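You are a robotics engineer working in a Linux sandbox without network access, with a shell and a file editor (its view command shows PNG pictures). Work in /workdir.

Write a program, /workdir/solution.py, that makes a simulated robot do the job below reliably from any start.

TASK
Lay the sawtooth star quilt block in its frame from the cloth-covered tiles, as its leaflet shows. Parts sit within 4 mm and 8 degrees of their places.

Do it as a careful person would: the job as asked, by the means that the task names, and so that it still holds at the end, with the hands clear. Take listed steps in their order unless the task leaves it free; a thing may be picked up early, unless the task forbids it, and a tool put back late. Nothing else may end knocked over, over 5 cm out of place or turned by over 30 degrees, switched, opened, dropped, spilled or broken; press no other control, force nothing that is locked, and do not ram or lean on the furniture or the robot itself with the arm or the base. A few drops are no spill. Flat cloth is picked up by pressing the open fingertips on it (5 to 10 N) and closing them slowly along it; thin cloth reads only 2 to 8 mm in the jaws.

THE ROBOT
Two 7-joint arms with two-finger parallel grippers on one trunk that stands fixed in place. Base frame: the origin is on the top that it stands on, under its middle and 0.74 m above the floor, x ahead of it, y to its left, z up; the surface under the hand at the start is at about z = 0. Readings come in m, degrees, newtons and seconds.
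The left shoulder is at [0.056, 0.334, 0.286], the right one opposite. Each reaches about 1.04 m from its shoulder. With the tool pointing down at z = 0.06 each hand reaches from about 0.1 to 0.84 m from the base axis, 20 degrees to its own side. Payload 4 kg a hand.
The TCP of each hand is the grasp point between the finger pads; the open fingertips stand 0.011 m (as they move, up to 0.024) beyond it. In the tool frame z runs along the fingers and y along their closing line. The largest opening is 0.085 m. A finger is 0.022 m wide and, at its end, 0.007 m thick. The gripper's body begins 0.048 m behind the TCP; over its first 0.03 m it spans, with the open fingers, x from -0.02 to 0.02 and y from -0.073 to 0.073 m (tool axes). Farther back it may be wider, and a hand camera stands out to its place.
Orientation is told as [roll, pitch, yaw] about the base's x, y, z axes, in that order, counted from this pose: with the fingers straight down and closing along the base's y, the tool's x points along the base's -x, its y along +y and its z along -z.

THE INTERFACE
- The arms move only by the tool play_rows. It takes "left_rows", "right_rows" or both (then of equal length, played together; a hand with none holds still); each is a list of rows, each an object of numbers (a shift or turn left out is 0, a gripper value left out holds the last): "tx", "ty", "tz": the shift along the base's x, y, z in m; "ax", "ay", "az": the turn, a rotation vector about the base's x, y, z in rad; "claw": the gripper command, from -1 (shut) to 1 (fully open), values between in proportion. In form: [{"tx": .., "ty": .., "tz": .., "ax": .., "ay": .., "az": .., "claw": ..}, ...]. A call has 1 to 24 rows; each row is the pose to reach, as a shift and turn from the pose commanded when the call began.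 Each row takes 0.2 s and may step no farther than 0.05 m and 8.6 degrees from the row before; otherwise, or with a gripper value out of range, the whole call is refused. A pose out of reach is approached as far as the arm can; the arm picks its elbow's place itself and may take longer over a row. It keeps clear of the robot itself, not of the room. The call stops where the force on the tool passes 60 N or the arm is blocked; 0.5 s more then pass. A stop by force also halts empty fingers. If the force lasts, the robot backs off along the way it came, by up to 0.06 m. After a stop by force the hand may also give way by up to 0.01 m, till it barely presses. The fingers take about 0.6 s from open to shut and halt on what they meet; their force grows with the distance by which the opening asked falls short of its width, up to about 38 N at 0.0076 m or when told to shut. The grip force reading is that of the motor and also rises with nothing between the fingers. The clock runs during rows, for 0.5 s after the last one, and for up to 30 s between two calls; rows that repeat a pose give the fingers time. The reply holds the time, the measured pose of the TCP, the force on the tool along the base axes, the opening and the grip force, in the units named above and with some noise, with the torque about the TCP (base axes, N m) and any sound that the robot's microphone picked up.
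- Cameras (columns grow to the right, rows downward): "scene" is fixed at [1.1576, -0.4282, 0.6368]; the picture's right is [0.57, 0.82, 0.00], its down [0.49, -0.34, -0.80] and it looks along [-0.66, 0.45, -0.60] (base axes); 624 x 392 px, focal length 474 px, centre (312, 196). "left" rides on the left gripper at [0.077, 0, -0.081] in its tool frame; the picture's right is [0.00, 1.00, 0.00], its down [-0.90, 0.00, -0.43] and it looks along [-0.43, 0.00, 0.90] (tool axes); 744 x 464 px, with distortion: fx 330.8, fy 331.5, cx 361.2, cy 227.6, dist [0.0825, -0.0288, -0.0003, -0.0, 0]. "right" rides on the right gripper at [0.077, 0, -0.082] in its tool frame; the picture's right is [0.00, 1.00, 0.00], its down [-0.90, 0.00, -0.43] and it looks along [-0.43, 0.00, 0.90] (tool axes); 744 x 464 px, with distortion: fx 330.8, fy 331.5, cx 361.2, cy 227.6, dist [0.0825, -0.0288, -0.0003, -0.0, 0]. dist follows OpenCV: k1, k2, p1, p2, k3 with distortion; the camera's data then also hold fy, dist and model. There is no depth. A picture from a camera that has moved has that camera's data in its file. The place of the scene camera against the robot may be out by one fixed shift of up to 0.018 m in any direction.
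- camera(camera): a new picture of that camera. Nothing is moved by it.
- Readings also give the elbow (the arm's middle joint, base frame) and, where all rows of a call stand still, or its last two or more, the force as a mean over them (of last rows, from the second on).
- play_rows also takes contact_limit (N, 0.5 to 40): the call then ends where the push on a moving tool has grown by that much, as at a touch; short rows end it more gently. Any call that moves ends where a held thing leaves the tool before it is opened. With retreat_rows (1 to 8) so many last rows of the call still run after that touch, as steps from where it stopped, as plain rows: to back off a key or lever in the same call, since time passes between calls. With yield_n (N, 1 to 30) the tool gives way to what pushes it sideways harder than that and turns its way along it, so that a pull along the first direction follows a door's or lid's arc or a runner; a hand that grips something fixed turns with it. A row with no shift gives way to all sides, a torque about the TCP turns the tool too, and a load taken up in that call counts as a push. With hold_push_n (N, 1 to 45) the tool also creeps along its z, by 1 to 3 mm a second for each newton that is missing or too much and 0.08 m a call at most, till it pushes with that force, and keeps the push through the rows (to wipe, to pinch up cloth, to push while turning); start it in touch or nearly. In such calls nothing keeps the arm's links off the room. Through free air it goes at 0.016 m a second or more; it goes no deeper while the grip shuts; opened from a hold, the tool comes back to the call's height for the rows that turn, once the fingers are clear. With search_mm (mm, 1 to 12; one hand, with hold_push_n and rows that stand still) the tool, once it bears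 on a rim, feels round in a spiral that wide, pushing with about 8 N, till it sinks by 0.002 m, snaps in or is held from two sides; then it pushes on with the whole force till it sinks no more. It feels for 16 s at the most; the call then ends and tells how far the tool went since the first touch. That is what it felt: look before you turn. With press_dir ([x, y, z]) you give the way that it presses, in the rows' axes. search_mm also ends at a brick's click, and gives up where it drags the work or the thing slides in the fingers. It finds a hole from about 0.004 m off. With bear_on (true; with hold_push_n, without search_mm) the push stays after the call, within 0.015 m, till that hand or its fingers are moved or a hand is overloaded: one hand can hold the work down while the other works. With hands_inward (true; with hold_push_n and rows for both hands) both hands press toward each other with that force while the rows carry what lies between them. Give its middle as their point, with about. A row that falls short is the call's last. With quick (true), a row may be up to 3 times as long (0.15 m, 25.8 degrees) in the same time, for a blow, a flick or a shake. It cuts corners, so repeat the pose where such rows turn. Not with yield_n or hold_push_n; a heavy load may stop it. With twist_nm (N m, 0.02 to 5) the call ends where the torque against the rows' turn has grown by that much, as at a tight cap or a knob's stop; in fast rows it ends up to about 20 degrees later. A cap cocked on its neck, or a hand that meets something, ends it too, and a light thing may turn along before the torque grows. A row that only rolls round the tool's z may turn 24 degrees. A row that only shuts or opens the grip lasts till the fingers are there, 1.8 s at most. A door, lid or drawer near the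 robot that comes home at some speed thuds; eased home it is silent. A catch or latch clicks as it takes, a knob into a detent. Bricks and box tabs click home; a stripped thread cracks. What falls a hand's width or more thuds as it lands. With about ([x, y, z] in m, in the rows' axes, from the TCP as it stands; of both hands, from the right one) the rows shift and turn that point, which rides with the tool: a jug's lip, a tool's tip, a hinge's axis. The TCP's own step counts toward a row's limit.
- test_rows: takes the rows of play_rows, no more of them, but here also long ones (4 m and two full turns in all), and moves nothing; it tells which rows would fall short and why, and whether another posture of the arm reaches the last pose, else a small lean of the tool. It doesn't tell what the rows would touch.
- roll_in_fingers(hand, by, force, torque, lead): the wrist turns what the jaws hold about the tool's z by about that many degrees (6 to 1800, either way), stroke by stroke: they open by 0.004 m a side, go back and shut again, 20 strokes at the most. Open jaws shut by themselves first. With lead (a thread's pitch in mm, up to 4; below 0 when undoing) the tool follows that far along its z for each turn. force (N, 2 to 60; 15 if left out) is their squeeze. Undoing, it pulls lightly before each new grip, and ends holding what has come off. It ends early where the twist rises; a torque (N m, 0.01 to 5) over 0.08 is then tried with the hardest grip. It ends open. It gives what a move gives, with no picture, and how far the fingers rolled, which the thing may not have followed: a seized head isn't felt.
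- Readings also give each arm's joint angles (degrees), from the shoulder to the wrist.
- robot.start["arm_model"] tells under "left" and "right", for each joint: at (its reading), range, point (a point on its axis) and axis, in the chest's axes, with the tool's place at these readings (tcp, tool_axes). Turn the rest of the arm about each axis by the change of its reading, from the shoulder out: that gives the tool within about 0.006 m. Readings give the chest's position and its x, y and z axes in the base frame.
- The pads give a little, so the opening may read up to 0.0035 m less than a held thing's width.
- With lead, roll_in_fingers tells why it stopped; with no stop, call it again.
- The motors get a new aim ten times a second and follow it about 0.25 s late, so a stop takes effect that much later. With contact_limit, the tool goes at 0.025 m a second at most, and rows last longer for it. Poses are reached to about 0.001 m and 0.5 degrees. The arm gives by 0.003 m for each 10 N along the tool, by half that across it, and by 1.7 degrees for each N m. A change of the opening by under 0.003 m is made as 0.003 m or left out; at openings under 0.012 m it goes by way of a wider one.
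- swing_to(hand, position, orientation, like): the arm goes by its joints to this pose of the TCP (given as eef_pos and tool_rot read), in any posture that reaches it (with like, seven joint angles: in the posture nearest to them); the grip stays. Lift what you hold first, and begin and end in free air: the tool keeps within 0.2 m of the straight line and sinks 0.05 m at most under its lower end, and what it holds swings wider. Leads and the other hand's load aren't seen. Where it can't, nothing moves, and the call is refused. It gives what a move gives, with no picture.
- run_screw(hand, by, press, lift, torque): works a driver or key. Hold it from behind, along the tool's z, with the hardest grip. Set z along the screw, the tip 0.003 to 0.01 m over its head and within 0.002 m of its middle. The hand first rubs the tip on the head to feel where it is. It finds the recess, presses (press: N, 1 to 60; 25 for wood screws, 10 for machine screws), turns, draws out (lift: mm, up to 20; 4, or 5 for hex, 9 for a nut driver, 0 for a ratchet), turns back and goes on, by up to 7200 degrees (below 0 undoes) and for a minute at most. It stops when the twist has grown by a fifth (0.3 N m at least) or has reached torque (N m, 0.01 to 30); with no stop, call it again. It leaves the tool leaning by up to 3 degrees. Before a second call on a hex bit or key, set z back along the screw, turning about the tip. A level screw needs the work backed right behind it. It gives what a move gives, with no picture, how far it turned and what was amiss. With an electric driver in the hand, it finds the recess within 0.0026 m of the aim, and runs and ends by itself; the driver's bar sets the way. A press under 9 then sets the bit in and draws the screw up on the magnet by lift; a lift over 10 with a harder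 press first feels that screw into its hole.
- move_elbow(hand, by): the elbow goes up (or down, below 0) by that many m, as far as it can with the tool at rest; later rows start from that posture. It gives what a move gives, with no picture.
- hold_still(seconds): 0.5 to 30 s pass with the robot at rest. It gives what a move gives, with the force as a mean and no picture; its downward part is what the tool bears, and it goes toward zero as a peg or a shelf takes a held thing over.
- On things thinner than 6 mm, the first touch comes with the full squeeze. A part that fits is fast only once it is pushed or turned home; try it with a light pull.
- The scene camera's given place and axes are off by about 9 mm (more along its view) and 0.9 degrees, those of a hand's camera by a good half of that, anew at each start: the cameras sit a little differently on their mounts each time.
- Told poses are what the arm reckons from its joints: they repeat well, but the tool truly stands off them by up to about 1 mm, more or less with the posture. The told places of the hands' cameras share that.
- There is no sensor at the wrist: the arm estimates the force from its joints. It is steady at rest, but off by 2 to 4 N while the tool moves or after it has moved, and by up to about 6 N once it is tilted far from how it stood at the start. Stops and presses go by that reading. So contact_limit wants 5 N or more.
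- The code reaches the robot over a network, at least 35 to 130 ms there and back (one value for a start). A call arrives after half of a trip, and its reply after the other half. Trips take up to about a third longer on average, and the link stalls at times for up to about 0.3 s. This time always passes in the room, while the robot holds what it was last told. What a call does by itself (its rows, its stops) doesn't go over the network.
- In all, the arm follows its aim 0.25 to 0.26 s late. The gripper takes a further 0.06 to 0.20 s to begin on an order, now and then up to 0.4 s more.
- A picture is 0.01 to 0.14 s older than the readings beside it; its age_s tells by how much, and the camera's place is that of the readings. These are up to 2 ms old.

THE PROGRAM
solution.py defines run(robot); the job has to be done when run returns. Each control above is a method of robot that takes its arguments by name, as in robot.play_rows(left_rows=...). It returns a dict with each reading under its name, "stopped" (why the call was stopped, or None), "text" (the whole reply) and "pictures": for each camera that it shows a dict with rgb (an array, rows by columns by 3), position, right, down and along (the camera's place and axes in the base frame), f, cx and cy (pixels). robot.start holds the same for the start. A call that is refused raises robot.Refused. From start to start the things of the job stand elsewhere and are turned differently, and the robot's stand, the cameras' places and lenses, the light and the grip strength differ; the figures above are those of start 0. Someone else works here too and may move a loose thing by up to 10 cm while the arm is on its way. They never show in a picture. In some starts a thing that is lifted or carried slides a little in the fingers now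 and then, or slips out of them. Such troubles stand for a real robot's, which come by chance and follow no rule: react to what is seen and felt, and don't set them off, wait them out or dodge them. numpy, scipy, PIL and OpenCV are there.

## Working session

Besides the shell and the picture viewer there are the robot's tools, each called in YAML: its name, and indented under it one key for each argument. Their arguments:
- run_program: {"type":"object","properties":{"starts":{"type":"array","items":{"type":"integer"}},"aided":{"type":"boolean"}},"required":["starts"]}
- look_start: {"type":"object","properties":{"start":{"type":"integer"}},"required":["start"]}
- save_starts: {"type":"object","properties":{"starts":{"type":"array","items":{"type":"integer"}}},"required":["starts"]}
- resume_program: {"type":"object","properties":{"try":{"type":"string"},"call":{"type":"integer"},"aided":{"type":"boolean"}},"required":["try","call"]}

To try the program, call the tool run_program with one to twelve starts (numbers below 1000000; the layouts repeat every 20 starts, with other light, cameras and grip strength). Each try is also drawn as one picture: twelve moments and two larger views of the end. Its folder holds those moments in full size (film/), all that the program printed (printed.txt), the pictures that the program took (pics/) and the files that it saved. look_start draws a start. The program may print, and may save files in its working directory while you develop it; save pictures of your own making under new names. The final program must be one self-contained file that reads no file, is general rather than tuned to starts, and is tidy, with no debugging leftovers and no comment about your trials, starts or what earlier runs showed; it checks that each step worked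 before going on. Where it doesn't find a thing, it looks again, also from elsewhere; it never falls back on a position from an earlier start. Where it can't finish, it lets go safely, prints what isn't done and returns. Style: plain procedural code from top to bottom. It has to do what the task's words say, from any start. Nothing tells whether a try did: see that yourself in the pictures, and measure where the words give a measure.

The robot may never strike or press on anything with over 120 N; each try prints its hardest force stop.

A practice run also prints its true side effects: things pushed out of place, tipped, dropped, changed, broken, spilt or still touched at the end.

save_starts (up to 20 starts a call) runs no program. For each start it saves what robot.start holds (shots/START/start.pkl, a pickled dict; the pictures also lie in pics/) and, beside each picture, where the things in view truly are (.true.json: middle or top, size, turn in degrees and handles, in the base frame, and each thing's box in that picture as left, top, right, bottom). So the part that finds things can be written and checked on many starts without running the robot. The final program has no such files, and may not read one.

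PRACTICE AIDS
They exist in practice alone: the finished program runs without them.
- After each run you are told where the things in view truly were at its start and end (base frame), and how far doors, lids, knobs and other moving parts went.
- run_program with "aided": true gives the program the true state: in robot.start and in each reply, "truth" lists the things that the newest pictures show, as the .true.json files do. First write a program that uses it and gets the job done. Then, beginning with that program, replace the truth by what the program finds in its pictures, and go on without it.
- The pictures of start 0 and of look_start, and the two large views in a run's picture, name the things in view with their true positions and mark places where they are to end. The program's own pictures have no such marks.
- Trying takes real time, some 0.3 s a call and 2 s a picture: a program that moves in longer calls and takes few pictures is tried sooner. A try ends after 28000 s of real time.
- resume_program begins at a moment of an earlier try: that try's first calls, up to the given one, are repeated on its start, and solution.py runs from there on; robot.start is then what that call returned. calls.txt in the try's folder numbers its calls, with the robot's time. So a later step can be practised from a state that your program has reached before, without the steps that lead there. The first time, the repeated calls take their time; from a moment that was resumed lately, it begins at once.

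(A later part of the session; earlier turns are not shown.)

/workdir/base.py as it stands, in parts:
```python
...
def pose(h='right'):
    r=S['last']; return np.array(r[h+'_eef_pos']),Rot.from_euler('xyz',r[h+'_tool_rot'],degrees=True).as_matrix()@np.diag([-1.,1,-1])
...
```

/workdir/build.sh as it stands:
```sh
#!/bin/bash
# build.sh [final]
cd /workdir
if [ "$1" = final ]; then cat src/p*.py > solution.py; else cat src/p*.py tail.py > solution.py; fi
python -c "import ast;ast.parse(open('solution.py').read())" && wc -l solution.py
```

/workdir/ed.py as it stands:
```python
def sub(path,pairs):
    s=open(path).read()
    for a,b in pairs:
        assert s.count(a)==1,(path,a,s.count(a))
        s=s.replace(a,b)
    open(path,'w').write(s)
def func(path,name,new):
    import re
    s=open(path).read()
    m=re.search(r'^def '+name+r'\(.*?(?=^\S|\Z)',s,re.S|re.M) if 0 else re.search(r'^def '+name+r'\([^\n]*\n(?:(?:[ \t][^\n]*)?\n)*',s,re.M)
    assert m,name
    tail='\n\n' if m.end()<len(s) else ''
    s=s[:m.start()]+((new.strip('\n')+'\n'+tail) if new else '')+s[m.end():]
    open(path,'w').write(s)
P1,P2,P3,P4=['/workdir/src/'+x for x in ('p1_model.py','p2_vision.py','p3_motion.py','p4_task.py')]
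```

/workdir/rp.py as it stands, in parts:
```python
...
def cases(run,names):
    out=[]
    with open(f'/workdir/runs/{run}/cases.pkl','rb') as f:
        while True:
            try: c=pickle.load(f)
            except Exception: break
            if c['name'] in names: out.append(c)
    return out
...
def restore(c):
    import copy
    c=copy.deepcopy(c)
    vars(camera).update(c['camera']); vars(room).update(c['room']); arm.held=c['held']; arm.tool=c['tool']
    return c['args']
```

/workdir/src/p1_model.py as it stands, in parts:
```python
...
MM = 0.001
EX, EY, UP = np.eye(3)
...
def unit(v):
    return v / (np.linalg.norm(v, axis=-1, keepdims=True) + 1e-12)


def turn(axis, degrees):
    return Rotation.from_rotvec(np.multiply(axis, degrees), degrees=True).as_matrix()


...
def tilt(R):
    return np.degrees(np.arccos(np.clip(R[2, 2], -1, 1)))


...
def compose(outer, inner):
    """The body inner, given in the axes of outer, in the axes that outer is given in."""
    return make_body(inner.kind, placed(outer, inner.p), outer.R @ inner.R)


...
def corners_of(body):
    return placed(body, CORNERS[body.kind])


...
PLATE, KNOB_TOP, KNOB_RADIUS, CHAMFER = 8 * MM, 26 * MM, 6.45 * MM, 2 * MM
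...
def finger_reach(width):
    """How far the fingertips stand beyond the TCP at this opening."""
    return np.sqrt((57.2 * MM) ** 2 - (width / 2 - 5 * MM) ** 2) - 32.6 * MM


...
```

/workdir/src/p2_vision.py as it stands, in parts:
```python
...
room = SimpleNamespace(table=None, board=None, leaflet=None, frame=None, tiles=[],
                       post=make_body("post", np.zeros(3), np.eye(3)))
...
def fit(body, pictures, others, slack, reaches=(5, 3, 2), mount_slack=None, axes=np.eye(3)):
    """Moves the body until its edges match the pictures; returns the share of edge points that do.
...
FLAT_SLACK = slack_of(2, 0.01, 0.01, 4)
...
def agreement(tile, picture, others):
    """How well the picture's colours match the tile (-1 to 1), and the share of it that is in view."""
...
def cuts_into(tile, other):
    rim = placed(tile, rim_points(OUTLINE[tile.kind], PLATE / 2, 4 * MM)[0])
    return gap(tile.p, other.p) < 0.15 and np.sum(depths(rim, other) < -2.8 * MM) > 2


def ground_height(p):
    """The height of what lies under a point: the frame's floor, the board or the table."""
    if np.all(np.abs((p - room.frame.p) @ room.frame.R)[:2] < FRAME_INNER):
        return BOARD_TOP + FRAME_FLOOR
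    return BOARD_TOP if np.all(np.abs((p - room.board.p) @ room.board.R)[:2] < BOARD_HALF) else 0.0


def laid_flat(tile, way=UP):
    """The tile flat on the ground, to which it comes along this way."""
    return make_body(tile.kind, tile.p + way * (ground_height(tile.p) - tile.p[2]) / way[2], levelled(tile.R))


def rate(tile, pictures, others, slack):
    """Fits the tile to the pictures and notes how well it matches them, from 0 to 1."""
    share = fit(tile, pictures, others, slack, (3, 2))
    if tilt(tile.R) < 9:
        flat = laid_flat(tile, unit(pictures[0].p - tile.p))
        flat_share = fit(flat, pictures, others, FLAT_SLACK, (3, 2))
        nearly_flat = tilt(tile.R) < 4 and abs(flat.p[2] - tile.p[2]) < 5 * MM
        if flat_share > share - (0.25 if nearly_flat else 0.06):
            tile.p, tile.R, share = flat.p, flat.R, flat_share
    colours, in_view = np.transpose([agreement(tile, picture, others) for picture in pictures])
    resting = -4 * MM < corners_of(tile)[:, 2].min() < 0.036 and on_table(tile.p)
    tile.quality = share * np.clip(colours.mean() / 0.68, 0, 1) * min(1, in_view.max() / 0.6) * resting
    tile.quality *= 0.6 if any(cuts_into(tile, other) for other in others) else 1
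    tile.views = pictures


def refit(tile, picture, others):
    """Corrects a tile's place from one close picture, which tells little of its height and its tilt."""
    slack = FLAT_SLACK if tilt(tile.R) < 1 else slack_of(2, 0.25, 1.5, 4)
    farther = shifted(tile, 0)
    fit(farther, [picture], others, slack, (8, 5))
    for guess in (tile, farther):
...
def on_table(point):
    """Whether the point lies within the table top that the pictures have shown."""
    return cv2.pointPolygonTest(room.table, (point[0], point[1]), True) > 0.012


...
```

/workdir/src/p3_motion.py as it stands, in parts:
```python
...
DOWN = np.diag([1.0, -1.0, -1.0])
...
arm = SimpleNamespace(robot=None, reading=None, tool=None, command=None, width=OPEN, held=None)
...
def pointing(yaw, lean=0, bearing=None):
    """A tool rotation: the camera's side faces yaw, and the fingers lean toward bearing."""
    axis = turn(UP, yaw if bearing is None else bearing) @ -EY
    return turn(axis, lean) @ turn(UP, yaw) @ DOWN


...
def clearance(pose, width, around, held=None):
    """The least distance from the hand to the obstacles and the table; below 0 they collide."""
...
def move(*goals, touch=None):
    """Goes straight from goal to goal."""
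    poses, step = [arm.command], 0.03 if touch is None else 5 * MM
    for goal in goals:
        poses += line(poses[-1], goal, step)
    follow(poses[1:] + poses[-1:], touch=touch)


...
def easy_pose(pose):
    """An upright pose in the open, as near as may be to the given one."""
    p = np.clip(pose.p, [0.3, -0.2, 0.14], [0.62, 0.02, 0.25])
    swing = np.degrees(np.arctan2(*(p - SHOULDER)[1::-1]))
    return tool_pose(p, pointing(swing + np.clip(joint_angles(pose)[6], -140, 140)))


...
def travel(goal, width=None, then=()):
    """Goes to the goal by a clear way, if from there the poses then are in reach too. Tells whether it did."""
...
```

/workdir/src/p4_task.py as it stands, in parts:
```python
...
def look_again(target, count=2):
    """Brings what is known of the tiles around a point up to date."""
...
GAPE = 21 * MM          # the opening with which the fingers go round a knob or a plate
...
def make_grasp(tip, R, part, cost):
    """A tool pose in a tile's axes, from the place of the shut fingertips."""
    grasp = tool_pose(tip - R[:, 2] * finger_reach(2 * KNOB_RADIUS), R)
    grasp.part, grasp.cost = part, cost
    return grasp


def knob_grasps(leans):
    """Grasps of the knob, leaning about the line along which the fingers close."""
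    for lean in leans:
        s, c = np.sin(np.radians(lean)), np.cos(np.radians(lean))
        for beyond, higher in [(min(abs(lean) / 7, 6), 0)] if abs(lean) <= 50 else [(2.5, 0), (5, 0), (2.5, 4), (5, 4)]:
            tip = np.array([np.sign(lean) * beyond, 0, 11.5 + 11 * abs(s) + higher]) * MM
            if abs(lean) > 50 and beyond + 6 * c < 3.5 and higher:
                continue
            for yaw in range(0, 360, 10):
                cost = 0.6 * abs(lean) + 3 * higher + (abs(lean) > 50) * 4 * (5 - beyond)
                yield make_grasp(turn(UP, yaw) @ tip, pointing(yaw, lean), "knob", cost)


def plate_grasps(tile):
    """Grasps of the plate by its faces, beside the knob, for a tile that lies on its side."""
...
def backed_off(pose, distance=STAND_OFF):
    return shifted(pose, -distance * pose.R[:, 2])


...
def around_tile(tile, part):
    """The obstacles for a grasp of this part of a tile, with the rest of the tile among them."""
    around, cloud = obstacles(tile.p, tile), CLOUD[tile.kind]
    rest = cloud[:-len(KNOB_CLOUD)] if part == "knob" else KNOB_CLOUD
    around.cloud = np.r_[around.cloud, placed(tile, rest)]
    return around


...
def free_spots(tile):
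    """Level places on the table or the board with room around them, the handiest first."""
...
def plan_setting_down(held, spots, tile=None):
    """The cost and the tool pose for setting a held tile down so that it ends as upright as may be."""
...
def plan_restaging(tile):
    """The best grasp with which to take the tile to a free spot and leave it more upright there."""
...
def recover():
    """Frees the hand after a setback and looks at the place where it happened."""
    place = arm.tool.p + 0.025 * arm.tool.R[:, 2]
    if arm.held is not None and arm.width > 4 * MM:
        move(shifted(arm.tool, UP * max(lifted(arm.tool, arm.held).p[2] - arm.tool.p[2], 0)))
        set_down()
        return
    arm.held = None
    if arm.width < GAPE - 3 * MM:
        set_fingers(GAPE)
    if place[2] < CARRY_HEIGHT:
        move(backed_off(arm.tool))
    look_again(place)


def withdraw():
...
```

View /workdir/v/a.png

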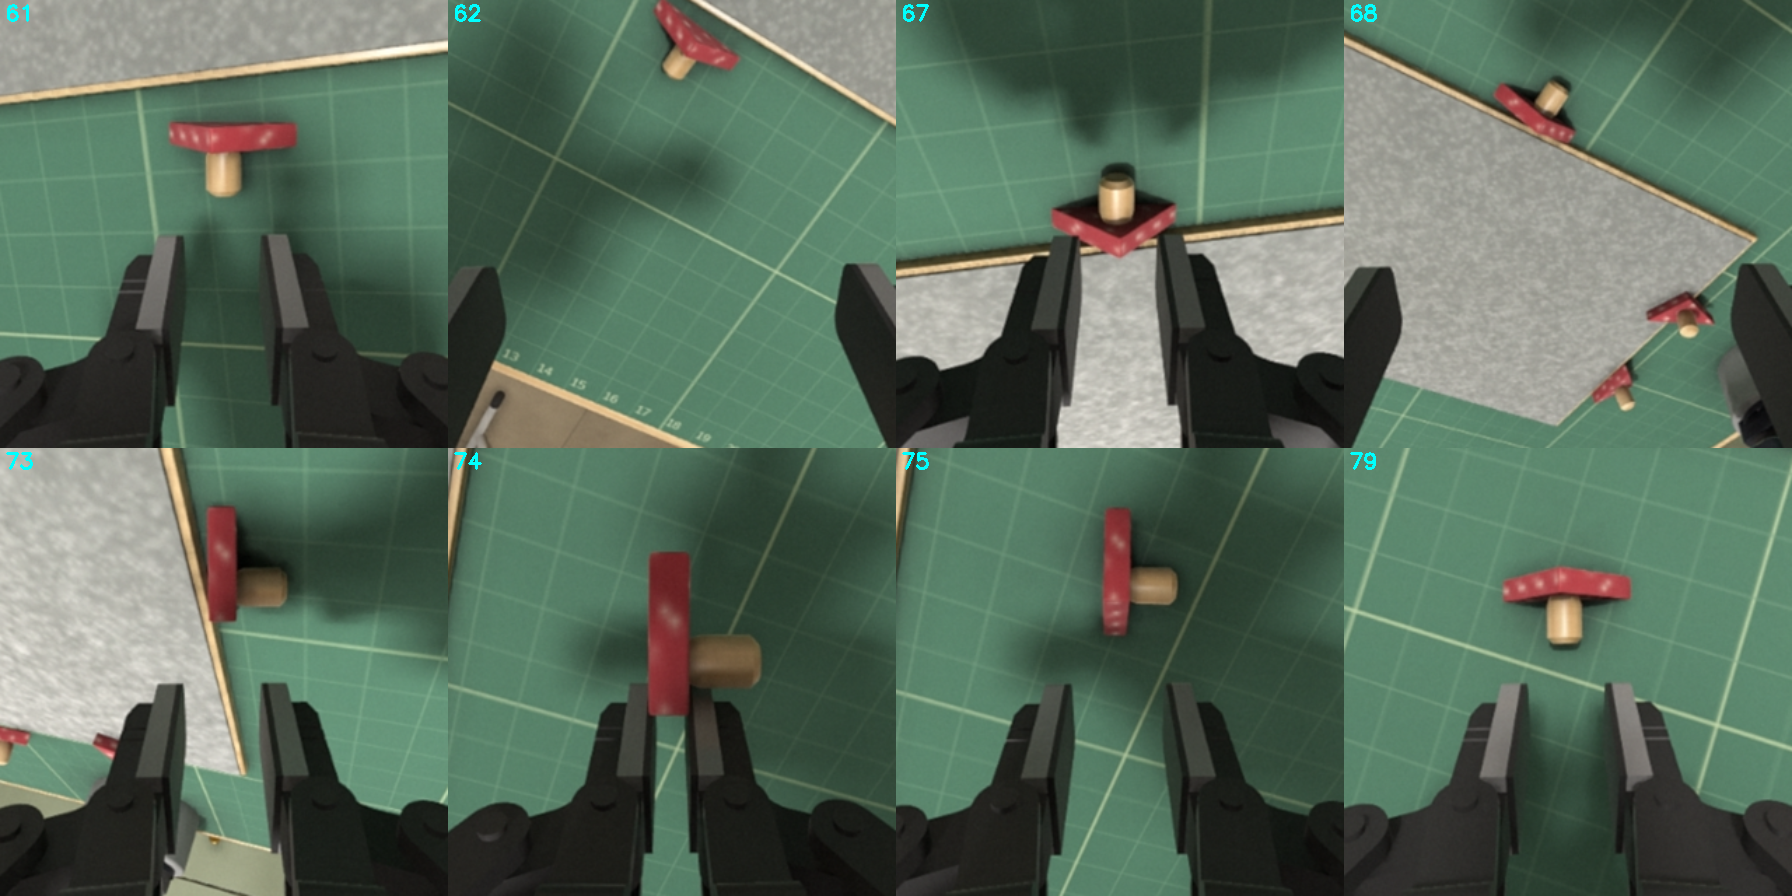

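```bash
cd /workdir; python - <<'E'
exec(open('ed.py').read())
func(P2,'rate','''
def rate(tile, pictures, others, slack):
    """Fits the tile to the pictures and notes how well it matches them, from 0 to 1."""
    share = fit(tile, pictures, others, slack, (3, 2))
    sight = unit(np.mean([picture.p for picture in pictures], axis=0) - tile.p)
    if tilt(tile.R) < 9:
        flat = laid_flat(tile, sight)
        flat_share = fit(flat, pictures, others, FLAT_SLACK, (3, 2))
        nearly_flat = tilt(tile.R) < 4 and abs(flat.p[2] - tile.p[2]) < 5 * MM
        if flat_share > share - (0.25 if nearly_flat else 0.06):
            tile.p, tile.R, share = flat.p, flat.R, flat_share
    # A tile that all but touches the ground rests on it.
    height = min(corner[2] - ground_height(corner) for corner in corners_of(tile))
    if abs(height) < 3.5 * MM:
        tile.p = tile.p - sight * height / sight[2]
    colours, in_view = np.transpose([agreement(tile, picture, others) for picture in pictures])
    resting = -4 * MM < corners_of(tile)[:, 2].min() < 0.036 and on_table(tile.p)
    tile.quality = share * np.clip(colours.mean() / 0.68, 0, 1) * min(1, in_view.max() / 0.6) * resting
    tile.quality *= 0.6 if any(cuts_into(tile, other) for other in others) else 1
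    tile.views = pictures
''')
func(P4,'knob_grasps','''
def knob_grasps(leans):
    """Grasps of the knob, leaning about the line along which the fingers close.

    The fingertips go beyond the knob's axis, the farther the safer, and may stay higher above the plate.
    """
    for lean in leans:
        from_side = abs(lean) > 50
        for beyond, higher in product((3, 4.5, 6), (0, 3)) if from_side else [(min(abs(lean) / 7, 6), 0)]:
            tip = np.array([np.sign(lean) * beyond, 0, 11.5 + 11 * np.sin(np.radians(abs(lean))) + higher]) * MM
            cost = 0.6 * abs(lean) + 5 * higher + from_side * 18 * (6 - beyond)
            for yaw in range(0, 360, 10):
                yield make_grasp(turn(UP, yaw) @ tip, pointing(yaw, lean), "knob", cost)
''')
sub(P4,[("""        move(backed_off(arm.tool))
    look_again(place)
""","""        move(backed_off(arm.tool))
    travel(easy_pose(arm.command))
    look_again(place)
""")])
E
cat > t36.py <<'E'
# plan for recorded on-side tiles
import sys
exec(open('rp.py').read())
for run in sys.argv[1:]:
    for c in cases(run,['take_hold']):
        tile,g=restore(c); tile=[t for t in room.tiles if np.linalg.norm(t.p-tile.p)<1e-6][0]
        if tilt(tile.R)<50: continue
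        h=min(x[2]-ground_height(x) for x in corners_of(tile)); tile.p[2]-=h
        t=time.time(); n=plan_restaging(tile)
        def D(g):
            tip=g.p+g.R[:,2]*finger_reach(2*KNOB_RADIUS); pose=compose(tile,g)
            c,p=plan_setting_down(g.held,free_spots(tile),tile)
            return f"{g.part} lean{tilt(g.R@DOWN):.0f} r{np.hypot(*tip[:2])*1e3:.1f} z{tip[2]*1e3:.1f} tool{tilt(pose.R@DOWN):.0f} free{clearance(pose,GAPE,around_tile(tile,g.part))*1e3:.1f} cost{g.cost:.0f}+{c:.0f} slant{tilt(p.R@g.held.R):.0f}"
        print(run[-2:],c['pic'],f'tilt{tilt(tile.R):.0f} h{h*1e3:.1f} | old',D(g),'| new',D(n) if n else None,f'{time.time()-t:.1f}s')
E
timeout 500 python t36.py 008_start2 009_start{0,12,18}
```

```text
t2 69 tilt91 h-0.7 | old knob lean75 r2.5 z22.1 tool16 free3.6 cost112+79 slant30 | new knob lean90 r6.0 z22.5 tool5 free3.4 cost104+108 slant32 1.6s
t2 69 tilt91 h-0.7 | old knob lean75 r2.5 z22.1 tool16 free3.6 cost106+102 slant30 | new knob lean90 r6.0 z22.5 tool5 free3.4 cost104+108 slant32 1.7s
t0 45 tilt82 h0.7 | old plate lean90 r12.6 z4.0 tool8 free4.3 cost71+182 slant90 | new plate lean90 r12.6 z4.0 tool8 free4.3 cost71+182 slant90 2.9s
t0 54 tilt90 h0.9 | old knob lean60 r2.5 z21.0 tool30 free2.9 cost100+81 slant15 | new knob lean90 r6.0 z22.5 tool0 free3.5 cost95+104 slant32 3.6s
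t0 78 tilt107 h0.4 | old plate lean90 r14.1 z4.0 tool19 free6.2 cost82+183 slant90 | new plate lean90 r14.1 z4.0 tool19 free6.2 cost82+183 slant90 2.5s
t0 78 tilt107 h0.4 | old knob lean90 r2.5 z22.5 tool17 free1.2 cost159+108 slant32 | new plate lean90 r20.8 z4.0 tool34 free4.4 cost100+184 slant90 2.3s
12 60 tilt89 h0.0 | old knob lean75 r2.5 z22.1 tool21 free1.8 cost143+76 slant30 | new knob lean90 r6.0 z22.5 tool6 free3.5 cost111+110 slant32 1.9s
12 66 tilt105 h0.8 | old knob lean90 r2.5 z22.5 tool15 free0.7 cost209+107 slant32 | new plate lean90 r22.2 z4.0 tool28 free2.6 cost154+181 slant90 1.2s
12 72 tilt106 h-4.0 | old plate lean90 r22.2 z4.0 tool30 free2.6 cost154+181 slant90 | new knob lean90 r6.0 z22.5 tool17 free1.8 cost185+107 slant32 2.1s
12 78 tilt89 h0.3 | old knob lean60 r2.5 z21.0 tool29 free2.2 cost113+65 slant15 | new knob lean90 r6.0 z22.5 tool5 free3.5 cost98+105 slant32 1.9s
18 51 tilt83 h-0.9 | old plate lean90 r12.6 z4.0 tool8 free4.3 cost71+182 slant90 | new plate lean90 r12.6 z4.0 tool8 free4.3 cost69+182 slant90 3.1s
18 59 tilt90 h-0.4 | old knob lean75 r5.0 z22.1 tool15 free3.4 cost94+98 slant30 | new knob lean75 r6.0 z22.1 tool15 free2.4 cost103+99 slant30 3.5s
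```

```bash
cd /workdir; ./build.sh; (timeout 400 python t9.py 0,2,4 > v/o1.txt 2>&1 & timeout 400 python t9.py 11,12,18 > v/o2.txt 2>&1; wait); cut -c1-200 v/o1.txt v/o2.txt
```

```text
1811 solution.py
0 11.2 15 [0.941  0.0582 0.9081] [1.5928 0.6198 0.9681]
2 8.9 15 [0.7245 0.1204 0.8895] [1.3955 1.2789 0.9871]
   red [0.5516 0.1834 0.005 ] q 0.91 tilt 20 23 e [-0.3  1.1 -0.3] 2.7 4
4 5.3 14 [0.8416 0.0312 0.9028] [1.2886 0.42   0.9725]
11 5.6 15 [0.4749 0.0526 0.9191] [1.2185 0.5105 0.9703]
   red [0.1137 0.0784 0.0051] q 0.79 tilt 19 23 e [-0.4 -0.2 -1.1] 0.3 3
12 8.3 14 [0.53   0.0331 0.8989] [0.8554 0.1732 0.97  ]
18 8.2 15 [0.6517 0.0907 0.894 ] [1.2522 1.0912 0.9764]
```

run_program:
  starts: [101,103,104,109,113,115,116,117,119,102]
  aided: true

```text
start 101: the program ran to its end; ended at 450 s after 322 calls; force stops 0; side effects: none; picture: runs/010_start101/film.png
truly, at the start (base frame, m): block frame middle [0.54, 0.035, 0.016], turned 0.0 degrees; large square tile middle [0.741, 0.081, 0.021], turned 8.0 degrees; small square tile middle [0.147, 0.093, 0.021], turned -95.0 degrees; large triangle tile middle [0.715, -0.012, 0.021], turned -6.0 degrees; small triangle tile middle [0.247, 0.051, 0.021], turned 24.0 degrees; small triangle tile middle [0.211, -0.128, 0.017], turned -27.0 degrees; small square tile middle [0.254, 0.11, 0.021], turned -3.0 degrees; large triangle tile middle [0.912, -0.089, 0.021], turned -98.0 degrees; small triangle tile middle [0.096, 0.157, 0.017], turned 89.0 degrees; small triangle tile middle [0.242, -0.044, 0.021], turned -30.0 degrees; small square tile middle [0.388, 0.149, 0.021], turned 130.0 degrees; large triangle tile middle [0.819, 0.188, 0.019], turned -88.0 degrees; small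 triangle tile middle [0.329, 0.042, 0.021], turned 14.0 degrees; small triangle tile middle [0.383, -0.216, 0.013], turned 161.0 degrees; small square tile middle [0.582, 0.165, 0.021], turned 158.0 degrees; large triangle tile middle [0.87, 0.049, 0.021], turned 129.0 degrees
truly, at the end (base frame, m): block frame middle [0.54, 0.035, 0.016], turned 0.0 degrees; large square tile middle [0.541, 0.035, 0.028], turned 90.0 degrees; small square tile middle [0.597, -0.023, 0.028], turned 0.0 degrees; large triangle tile middle [0.54, -0.023, 0.028], turned 0.0 degrees; small triangle tile middle [0.482, 0.015, 0.028], turned 90.0 degrees; small triangle tile middle [0.559, 0.093, 0.028], turned 90.0 degrees; small square tile middle [0.482, -0.022, 0.028], turned 0.0 degrees; large triangle tile middle [0.598, 0.035, 0.028], turned 90.0 degrees; small triangle tile middle [0.56, -0.022, 0.028], turned 180.0 degrees; small triangle tile middle [0.598, 0.055, 0.028], turned -90.0 degrees; small square tile middle [0.482, 0.093, 0.028], turned 90.0 degrees; large triangle tile middle [0.482, 0.036, 0.028], turned -90.0 degrees; small triangle tile middle [0.521, 0.093, 0.028], turned 0.0 degrees; small triangle tile middle [0.482, 0.055, 0.028], turned 180.0 degrees; small square tile middle [0.598, 0.093, 0.028], turned 180.0 degrees; large triangle tile middle [0.54, 0.093, 0.028], turned 180.0 degrees

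start 103: the program ran to its end; ended at 426 s after 294 calls; force stops 0; side effects: none; picture: runs/010_start103/film.png
truly, at the start (base frame, m): block frame middle [0.54, 0.035, 0.016], turned 0.0 degrees; large square tile middle [0.745, 0.09, 0.021], turned -114.0 degrees; small square tile middle [0.264, 0.096, 0.021], turned 179.0 degrees; large triangle tile middle [0.715, -0.012, 0.021], turned -6.0 degrees; small triangle tile middle [0.242, 0.032, 0.021], turned 45.0 degrees; small triangle tile middle [0.209, -0.119, 0.018], turned -2.0 degrees; small square tile middle [0.206, 0.186, 0.019], turned -128.0 degrees; large triangle tile middle [0.901, -0.109, 0.02], turned 49.0 degrees; small triangle tile middle [0.126, 0.097, 0.021], turned -105.0 degrees; small triangle tile middle [0.112, -0.08, 0.021], turned -137.0 degrees; small square tile middle [0.323, 0.11, 0.021], turned 6.0 degrees; large triangle tile middle [0.919, -0.006, 0.021], turned 62.0 degrees; small triangle tile middle [0.338, 0.163, 0.021], turned 95.0 degrees; small triangle tile middle [0.293, -0.111, 0.019], turned 77.0 degrees; small square tile middle [0.403, 0.119, 0.021], turned -130.0 degrees; large triangle tile middle [0.867, 0.146, 0.021], turned -158.0 degrees
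truly, at the end (base frame, m): block frame middle [0.54, 0.036, 0.016], turned 0.0 degrees; large square tile middle [0.54, 0.036, 0.028], turned 180.0 degrees; small square tile middle [0.598, -0.022, 0.028], turned 180.0 degrees; large triangle tile middle [0.54, -0.022, 0.028], turned 0.0 degrees; small triangle tile middle [0.598, 0.016, 0.028], turned -1.0 degrees; small triangle tile middle [0.56, 0.094, 0.028], turned 90.0 degrees; small square tile middle [0.598, 0.094, 0.028], turned -180.0 degrees; large triangle tile middle [0.54, 0.093, 0.028], turned 180.0 degrees; small triangle tile middle [0.482, 0.056, 0.028], turned 180.0 degrees; small triangle tile middle [0.52, -0.021, 0.028], turned -89.0 degrees; small square tile middle [0.483, -0.022, 0.028], turned 1.0 degrees; large triangle tile middle [0.598, 0.035, 0.028], turned 90.0 degrees; small triangle tile middle [0.482, 0.016, 0.028], turned 90.0 degrees; small triangle tile middle [0.56, -0.022, 0.028], turned 179.0 degrees; small square tile middle [0.483, 0.094, 0.028], turned 180.0 degrees; large triangle tile middle [0.482, 0.036, 0.028], turned -90.0 degrees

start 104: the program ran to its end; ended at 536 s after 336 calls; force stops 0; side effects: none; picture: runs/010_start104/film.png
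truly, at the start (base frame, m): block frame middle [0.54, 0.035, 0.016], turned 0.0 degrees; large square tile middle [0.715, 0.078, 0.021], turned -38.0 degrees; small square tile middle [0.096, 0.141, 0.018], turned -33.0 degrees; large triangle tile middle [0.715, -0.012, 0.021], turned -6.0 degrees; small triangle tile middle [0.112, -0.005, 0.021], turned 104.0 degrees; small triangle tile middle [0.329, -0.163, 0.013], turned -122.0 degrees; large triangle tile middle [0.861, -0.099, 0.021], turned 139.0 degrees; small triangle tile middle [0.261, 0.09, 0.021], turned -53.0 degrees; small triangle tile middle [0.262, -0.032, 0.021], turned -3.0 degrees; small square tile middle [0.334, 0.148, 0.021], turned -11.0 degrees; large triangle tile middle [0.931, 0.009, 0.021], turned 129.0 degrees; small triangle tile middle [0.549, 0.177, 0.021], turned -155.0 degrees; small triangle tile middle [0.294, -0.089, 0.021], turned 52.0 degrees; small square tile middle [0.46, 0.171, 0.021], turned -174.0 degrees; large triangle tile middle [0.827, 0.143, 0.021], turned 36.0 degrees; small triangle tile middle [0.396, 0.043, 0.021], turned 21.0 degrees
truly, at the end (base frame, m): block frame middle [0.54, 0.035, 0.016], turned 0.0 degrees; large square tile middle [0.54, 0.035, 0.028], turned 0.0 degrees; small square tile middle [0.482, -0.023, 0.028], turned -90.0 degrees; large triangle tile middle [0.539, -0.023, 0.028], turned 0.0 degrees; small triangle tile middle [0.482, 0.054, 0.028], turned 180.0 degrees; small triangle tile middle [0.482, 0.015, 0.028], turned 91.0 degrees; small square tile middle [0.598, 0.093, 0.028], turned 0.0 degrees; large triangle tile middle [0.598, 0.035, 0.028], turned 90.0 degrees; small triangle tile middle [0.52, -0.023, 0.028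], turned -90.0 degrees; small triangle tile middle [0.599, 0.055, 0.028], turned -90.0 degrees; small square tile middle [0.598, -0.023, 0.028], turned 0.0 degrees; large triangle tile middle [0.539, 0.093, 0.028], turned 180.0 degrees; small triangle tile middle [0.56, 0.094, 0.028], turned 89.0 degrees; small triangle tile middle [0.598, 0.016, 0.028], turned -1.0 degrees; small square tile middle [0.482, 0.093, 0.028], turned -180.0 degrees; large triangle tile middle [0.482, 0.035, 0.028], turned -90.0 degrees

start 109: the program ran to its end; ended at 448 s after 309 calls; force stops 0; side effects: none; picture: runs/010_start109/film.png
truly, at the start (base frame, m): block frame middle [0.54, 0.035, 0.016], turned 0.0 degrees; large square tile middle [0.714, 0.126, 0.021], turned -60.0 degrees; small square tile middle [0.193, 0.149, 0.021], turned 86.0 degrees; large triangle tile middle [0.762, -0.005, 0.021], turned -69.0 degrees; small triangle tile middle [0.105, 0.027, 0.021], turned 109.0 degrees; small triangle tile middle [0.128, -0.06, 0.021], turned 66.0 degrees; small square tile middle [0.281, 0.171, 0.021], turned 87.0 degrees; large triangle tile middle [0.871, -0.157, 0.013], turned -166.0 degrees; small triangle tile middle [0.193, 0.085, 0.021], turned -60.0 degrees; small triangle tile middle [0.425, -0.115, 0.019], turned -63.0 degrees; small square tile middle [0.323, 0.11, 0.021], turned 6.0 degrees; large triangle tile middle [0.899, 0.029, 0.021], turned -28.0 degrees; small triangle tile middle [0.329, 0.042, 0.021], turned 14.0 degrees; small triangle tile middle [0.505, -0.098, 0.021], turned -144.0 degrees; small square tile middle [0.394, 0.154, 0.021], turned -47.0 degrees; large triangle tile middle [0.837, 0.136,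 0.021], turned -137.0 degrees
truly, at the end (base frame, m): block frame middle [0.54, 0.035, 0.016], turned 0.0 degrees; large square tile middle [0.541, 0.036, 0.028], turned 0.0 degrees; small square tile middle [0.598, 0.093, 0.028], turned 0.0 degrees; large triangle tile middle [0.54, -0.022, 0.028], turned 0.0 degrees; small triangle tile middle [0.56, 0.093, 0.028], turned 90.0 degrees; small triangle tile middle [0.482, 0.016, 0.028], turned 90.0 degrees; small square tile middle [0.598, -0.022, 0.028], turned 90.0 degrees; large triangle tile middle [0.598, 0.035, 0.028], turned 90.0 degrees; small triangle tile middle [0.599, 0.055, 0.028], turned -90.0 degrees; small triangle tile middle [0.599, 0.016, 0.028], turned 0.0 degrees; small square tile middle [0.483, -0.022, 0.028], turned 0.0 degrees; large triangle tile middle [0.483, 0.035, 0.028], turned -90.0 degrees; small triangle tile middle [0.521, 0.093, 0.028], turned 0.0 degrees; small triangle tile middle [0.561, -0.023, 0.028], turned -180.0 degrees; small square tile middle [0.483, 0.093, 0.028], turned -90.0 degrees; large triangle tile middle [0.541, 0.093, 0.028], turned -180.0 degrees
Setback: the fingers did not shut on the tile as they should

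start 113: the program ran to its end; ended at 467 s after 331 calls; force stops 0; side effects: none; picture: runs/010_start113/film.png
truly, at the start (base frame, m): block frame middle [0.54, 0.035, 0.016], turned 0.0 degrees; large square tile middle [0.711, 0.142, 0.021], turned -171.0 degrees; small square tile middle [0.205, 0.106, 0.021], turned -118.0 degrees; large triangle tile middle [0.715, -0.012, 0.021], turned -6.0 degrees; small triangle tile middle [0.186, -0.001, 0.021], turned 138.0 degrees; small triangle tile middle [0.145, -0.095, 0.021], turned 125.0 degrees; small square tile middle [0.3, 0.166, 0.021], turned 171.0 degrees; large triangle tile middle [0.917, -0.055, 0.021], turned -116.0 degrees; small triangle tile middle [0.129, 0.147, 0.021], turned 111.0 degrees; small triangle tile middle [0.313, -0.121, 0.017], turned 1.0 degrees; small square tile middle [0.323, 0.11, 0.021], turned 6.0 degrees; large triangle tile middle [0.911, 0.027, 0.021], turned 0.0 degrees; small triangle tile middle [0.329, 0.042, 0.021], turned 14.0 degrees; small triangle tile middle [0.373, -0.157, 0.013], turned -86.0 degrees; small square tile middle [0.369, 0.169, 0.021], turned 83.0 degrees; large triangle tile middle [0.865, 0.174, 0.021], turned 47.0 degrees
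truly, at the end (base frame, m): block frame middle [0.54, 0.035, 0.016], turned 0.0 degrees; large square tile middle [0.541, 0.035, 0.028], turned -90.0 degrees; small square tile middle [0.598, 0.093, 0.028], turned 90.0 degrees; large triangle tile middle [0.54, -0.023, 0.028], turned 0.0 degrees; small triangle tile middle [0.482, 0.056, 0.028], turned 180.0 degrees; small triangle tile middle [0.56, -0.023, 0.028], turned 179.0 degrees; small square tile middle [0.483, -0.023, 0.028], turned 180.0 degrees; large triangle tile middle [0.54, 0.093, 0.028], turned 180.0 degrees; small triangle tile middle [0.598, 0.055, 0.028], turned -91.0 degrees; small triangle tile middle [0.56, 0.094, 0.028], turned 89.0 degrees; small square tile middle [0.598, -0.023, 0.028], turned 0.0 degrees; large triangle tile middle [0.598, 0.035, 0.028], turned 90.0 degrees; small triangle tile middle [0.598, 0.015, 0.028], turned 0.0 degrees; small triangle tile middle [0.521, -0.023, 0.028], turned -90.0 degrees; small square tile middle [0.482, 0.093, 0.028], turned 90.0 degrees; large triangle tile middle [0.482, 0.035, 0.028], turned -90.0 degrees
Setback: the fingers did not shut on the tile as they should

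start 115: the program ran to its end; ended at 458 s after 307 calls; force stops 0; side effects: none; picture: runs/010_start115/film.png
truly, at the start (base frame, m): block frame middle [0.554, 0.037, 0.016], turned 1.0 degrees; large square tile middle [0.751, 0.128, 0.021], turned -173.0 degrees; small square tile middle [0.171, 0.07, 0.021], turned 84.0 degrees; large triangle tile middle [0.73, -0.007, 0.021], turned -5.0 degrees; small triangle tile middle [0.142, 0.002, 0.021], turned -113.0 degrees; small triangle tile middle [0.144, -0.113, 0.021], turned -75.0 degrees; small square tile middle [0.137, 0.149, 0.021], turned -53.0 degrees; large triangle tile middle [0.908, -0.042, 0.021], turned -33.0 degrees; small triangle tile middle [0.224, 0.192, 0.018], turned 118.0 degrees; small triangle tile middle [0.305, -0.049, 0.021], turned -55.0 degrees; small square tile middle [0.336, 0.108, 0.021], turned 7.0 degrees; large triangle tile middle [0.852, 0.123, 0.021], turned 118.0 degrees; small triangle tile middle [0.343, 0.04, 0.021], turned 15.0 degrees; small triangle tile middle [0.629, -0.096, 0.021], turned -38.0 degrees; small square tile middle [0.404, 0.124, 0.021], turned -42.0 degrees; large triangle tile middle [0.948, 0.059, 0.021], turned -135.0 degrees
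truly, at the end (base frame, m): block frame middle [0.554, 0.037, 0.016], turned 1.0 degrees; large square tile middle [0.554, 0.037, 0.028], turned -89.0 degrees; small square tile middle [0.613, -0.02, 0.028], turned -179.0 degrees; large triangle tile middle [0.612, 0.038, 0.028], turned 91.0 degrees; small triangle tile middle [0.496, 0.056, 0.028], turned -179.0 degrees; small triangle tile middle [0.575, -0.021, 0.028], turned -179.0 degrees; small square tile middle [0.611, 0.096, 0.028], turned -179.0 degrees; large triangle tile middle [0.555, -0.021, 0.028], turned 1.0 degrees; small triangle tile middle [0.573, 0.096, 0.028], turned 91.0 degrees; small triangle tile middle [0.497, 0.017, 0.028], turned 91.0 degrees; small square tile middle [0.498, -0.022, 0.028], turned 1.0 degrees; large triangle tile middle [0.553, 0.095, 0.028], turned -179.0 degrees; small triangle tile middle [0.613, 0.019, 0.028], turned 1.0 degrees; small triangle tile middle [0.535, -0.021, 0.028], turned -89.0 degrees; small square tile middle [0.496, 0.094, 0.028], turned -89.0 degrees; large triangle tile middle [0.496, 0.037, 0.028], turned -89.0 degrees

start 116: the program ran to its end; ended at 491 s after 334 calls; force stops 0; side effects: none; picture: runs/010_start116/film.png
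truly, at the start (base frame, m): block frame middle [0.54, 0.082, 0.016], turned 90.0 degrees; large square tile middle [0.702, 0.103, 0.021], turned 149.0 degrees; small square tile middle [0.252, 0.039, 0.021], turned -168.0 degrees; large triangle tile middle [0.744, -0.02, 0.021], turned 99.0 degrees; small triangle tile middle [0.18, 0.052, 0.021], turned -163.0 degrees; small triangle tile middle [0.176, -0.118, 0.018], turned -77.0 degrees; small square tile middle [0.251, 0.142, 0.021], turned -178.0 degrees; large triangle tile middle [0.897, -0.11, 0.02], turned -53.0 degrees; small triangle tile middle [0.118, 0.143, 0.021], turned 152.0 degrees; small triangle tile middle [0.444, -0.054, 0.021], turned -129.0 degrees; small square tile middle [0.323, 0.11, 0.021], turned 6.0 degrees; large triangle tile middle [0.941, 0.066, 0.021], turned -50.0 degrees; small triangle tile middle [0.404, 0.104, 0.021], turned 69.0 degrees; small triangle tile middle [0.261, -0.146, 0.013], turned -73.0 degrees; small square tile middle [0.372, 0.167, 0.021], turned 21.0 degrees; large triangle tile middle [0.83, 0.157, 0.021], turned 77.0 degrees
truly, at the end (base frame, m): block frame middle [0.54, 0.082, 0.016], turned 90.0 degrees; large square tile middle [0.54, 0.083, 0.028], turned 89.0 degrees; small square tile middle [0.597, 0.024, 0.028], turned -90.0 degrees; large triangle tile middle [0.598, 0.082, 0.028], turned 89.0 degrees; small triangle tile middle [0.52, 0.141, 0.028], turned 0.0 degrees; small triangle tile middle [0.598, 0.102, 0.028], turned -91.0 degrees; small square tile middle [0.598, 0.14, 0.028], turned 89.0 degrees; large triangle tile middle [0.482, 0.083, 0.028], turned -90.0 degrees; small triangle tile middle [0.561, 0.141, 0.028],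 turned 89.0 degrees; small triangle tile middle [0.52, 0.025, 0.028], turned -91.0 degrees; small square tile middle [0.482, 0.025, 0.028], turned -1.0 degrees; large triangle tile middle [0.541, 0.14, 0.028], turned 179.0 degrees; small triangle tile middle [0.482, 0.063, 0.028], turned 90.0 degrees; small triangle tile middle [0.482, 0.102, 0.028], turned 180.0 degrees; small square tile middle [0.483, 0.141, 0.028], turned 0.0 degrees; large triangle tile middle [0.539, 0.026, 0.028], turned 0.0 degrees

start 117: the program ran to its end; ended at 608 s after 429 calls; force stops 0; side effects: none; picture: runs/010_start117/film.png
truly, at the start (base frame, m): block frame middle [0.54, 0.035, 0.016], turned 0.0 degrees; large square tile middle [0.694, 0.052, 0.021], turned -107.0 degrees; small square tile middle [0.102, 0.142, 0.019], turned 145.0 degrees; large triangle tile middle [0.935, 0.004, 0.021], turned 136.0 degrees; small triangle tile middle [0.193, 0.041, 0.021], turned 0.0 degrees; small triangle tile middle [0.153, -0.042, 0.021], turned -115.0 degrees; small square tile middle [0.229, 0.131, 0.021], turned -135.0 degrees; large triangle tile middle [0.907, -0.109, 0.021], turned -63.0 degrees; small triangle tile middle [0.261, 0.041, 0.021], turned 7.0 degrees; small triangle tile middle [0.385, -0.187, 0.013], turned -108.0 degrees; small square tile middle [0.519, 0.164, 0.021], turned 6.0 degrees; large triangle tile middle [0.816, 0.19, 0.018], turned 151.0 degrees; small triangle tile middle [0.329, 0.042, 0.021], turned 14.0 degrees; small triangle tile middle [0.176, -0.127, 0.013], turned -97.0 degrees; small square tile middle [0.359, 0.18, 0.02], turned -10.0 degrees; large triangle tile middle [0.83, -0.011, 0.021], turned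 82.0 degrees
truly, at the end (base frame, m): block frame middle [0.54, 0.034, 0.016], turned 0.0 degrees; large square tile middle [0.54, 0.035, 0.028], turned -180.0 degrees; small square tile middle [0.597, 0.092, 0.028], turned 0.0 degrees; large triangle tile middle [0.597, 0.035, 0.028], turned 90.0 degrees; small triangle tile middle [0.559, 0.092, 0.028], turned 89.0 degrees; small triangle tile middle [0.56, -0.024, 0.028], turned -179.0 degrees; small square tile middle [0.482, -0.024, 0.028], turned -180.0 degrees; large triangle tile middle [0.482, 0.033, 0.028], turned -90.0 degrees; small triangle tile middle [0.598, 0.055, 0.028], turned -90.0 degrees; small triangle tile middle [0.519, -0.024, 0.028], turned -89.0 degrees; small square tile middle [0.481, 0.092, 0.028], turned 0.0 degrees; large triangle tile middle [0.54, -0.024, 0.028], turned 0.0 degrees; small triangle tile middle [0.598, 0.015, 0.028], turned 0.0 degrees; small triangle tile middle [0.482, 0.051, 0.028], turned -180.0 degrees; small square tile middle [0.598, -0.023, 0.028], turned -179.0 degrees; large triangle tile middle [0.539, 0.092, 0.028], turned 180.0 degrees
Setback: the tile slipped out of the fingers

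start 119: the program ran to its end; ended at 445 s after 308 calls; force stops 0; side effects: none; picture: runs/010_start119/film.png
truly, at the start (base frame, m): block frame middle [0.547, 0.088, 0.016], turned -83.0 degrees; large square tile middle [0.715, 0.09, 0.021], turned 6.0 degrees; small square tile middle [0.133, 0.134, 0.021], turned 131.0 degrees; large triangle tile middle [0.715, -0.012, 0.021], turned -6.0 degrees; small triangle tile middle [0.094, 0.042, 0.017], turned 175.0 degrees; small triangle tile middle [0.384, -0.166, 0.013], turned -126.0 degrees; small square tile middle [0.213, 0.144, 0.021], turned 167.0 degrees; large triangle tile middle [0.843, -0.094, 0.021], turned -110.0 degrees; small triangle tile middle [0.119, -0.024, 0.021], turned -71.0 degrees; small triangle tile middle [0.208, -0.04, 0.021], turned -22.0 degrees; small square tile middle [0.323, 0.11, 0.021], turned 6.0 degrees; large triangle tile middle [0.943, 0.028, 0.021], turned -33.0 degrees; small triangle tile middle [0.329, 0.042, 0.021], turned 14.0 degrees; small triangle tile middle [0.591, -0.093, 0.021], turned -36.0 degrees; small square tile middle [0.392, 0.132, 0.021], turned 159.0 degrees; large triangle tile middle [0.842, 0.15, 0.021], turned 162.0 degrees
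truly, at the end (base frame, m): block frame middle [0.547, 0.088, 0.016], turned -83.0 degrees; large square tile middle [0.548, 0.088, 0.028], turned 97.0 degrees; small square tile middle [0.598, 0.152, 0.028], turned 7.0 degrees; large triangle tile middle [0.555, 0.031, 0.028], turned 7.0 degrees; small triangle tile middle [0.607, 0.076, 0.028], turned 4.0 degrees; small triangle tile middle [0.487, 0.102, 0.028], turned -173.0 degrees; small square tile middle [0.612, 0.038, 0.028], turned 96.0 degrees; large triangle tile middle [0.54, 0.146, 0.028], turned -173.0 degrees; small triangle tile middle [0.603, 0.114, 0.028], turned -83.0 degrees; small triangle tile middle [0.559, 0.148, 0.028], turned 97.0 degrees; small square tile middle [0.497, 0.024, 0.028], turned 7.0 degrees; large triangle tile middle [0.49, 0.081, 0.028], turned -83.0 degrees; small triangle tile middle [0.492, 0.061, 0.028], turned 97.0 degrees; small triangle tile middle [0.534, 0.028, 0.028], turned -83.0 degrees; small square tile middle [0.483, 0.139, 0.028], turned -173.0 degrees; large triangle tile middle [0.605, 0.096, 0.028], turned 97.0 degrees

start 102: the program ran to its end; ended at 664 s after 442 calls; force stops 0; side effects: none; picture: runs/010_start102/film.png
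truly, at the start (base frame, m): block frame middle [0.551, 0.075, 0.016], turned 101.0 degrees; large square tile middle [0.715, 0.09, 0.021], turned 6.0 degrees; small square tile middle [0.103, 0.007, 0.019], turned -80.0 degrees; large triangle tile middle [0.811, 0.053, 0.021], turned 28.0 degrees; small triangle tile middle [0.084, 0.167, 0.0], turned 71.0 degrees; small triangle tile middle [0.165, -0.073, 0.021], turned -61.0 degrees; small square tile middle [0.308, 0.169, 0.021], turned 14.0 degrees; large triangle tile middle [0.864, -0.06, 0.021], turned 78.0 degrees; small triangle tile middle [0.245, 0.099, 0.021], turned -122.0 degrees; small triangle tile middle [0.288, -0.271, 0.013], turned -132.0 degrees; small square tile middle [0.323, 0.11, 0.021], turned 6.0 degrees; large triangle tile middle [0.794, 0.142, 0.021], turned -98.0 degrees; small triangle tile middle [0.329, 0.042, 0.021], turned 14.0 degrees; small triangle tile middle [0.312, -0.131, 0.012], turned -144.0 degrees; small square tile middle [0.392, 0.11, 0.021], turned 15.0 degrees; large triangle tile middle [0.879, 0.143, 0.021], turned 60.0 degrees
truly, at the end (base frame, m): block frame middle [0.552, 0.075, 0.016], turned 101.0 degrees; large square tile middle [0.553, 0.076, 0.028], turned 11.0 degrees; small square tile middle [0.597, 0.143, 0.028], turned -169.0 degrees; large triangle tile middle [0.562, 0.018, 0.028], turned 11.0 degrees; small triangle tile middle [0.605, 0.106, 0.028], turned -79.0 degrees; small triangle tile middle [0.613, 0.067, 0.028], turned 11.0 degrees; small square tile middle [0.62, 0.03, 0.028], turned 11.0 degrees; large triangle tile middle [0.608, 0.088, 0.028], turned 101.0 degrees; small triangle tile middle [0.583, 0.022, 0.028],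 turned -169.0 degrees; small triangle tile middle [0.56, 0.135, 0.028], turned 101.0 degrees; small square tile middle [0.506, 0.007, 0.028], turned 11.0 degrees; large triangle tile middle [0.54, 0.132, 0.028], turned -169.0 degrees; small triangle tile middle [0.544, 0.015, 0.028], turned -79.0 degrees; small triangle tile middle [0.491, 0.083, 0.028], turned -169.0 degrees; small square tile middle [0.485, 0.121, 0.028], turned 11.0 degrees; large triangle tile middle [0.495, 0.063, 0.028], turned -79.0 degrees
Setback: the tile slipped out of the fingers
Setback: the tile slipped out of the fingers
Setback: no blue tile can be taken
```

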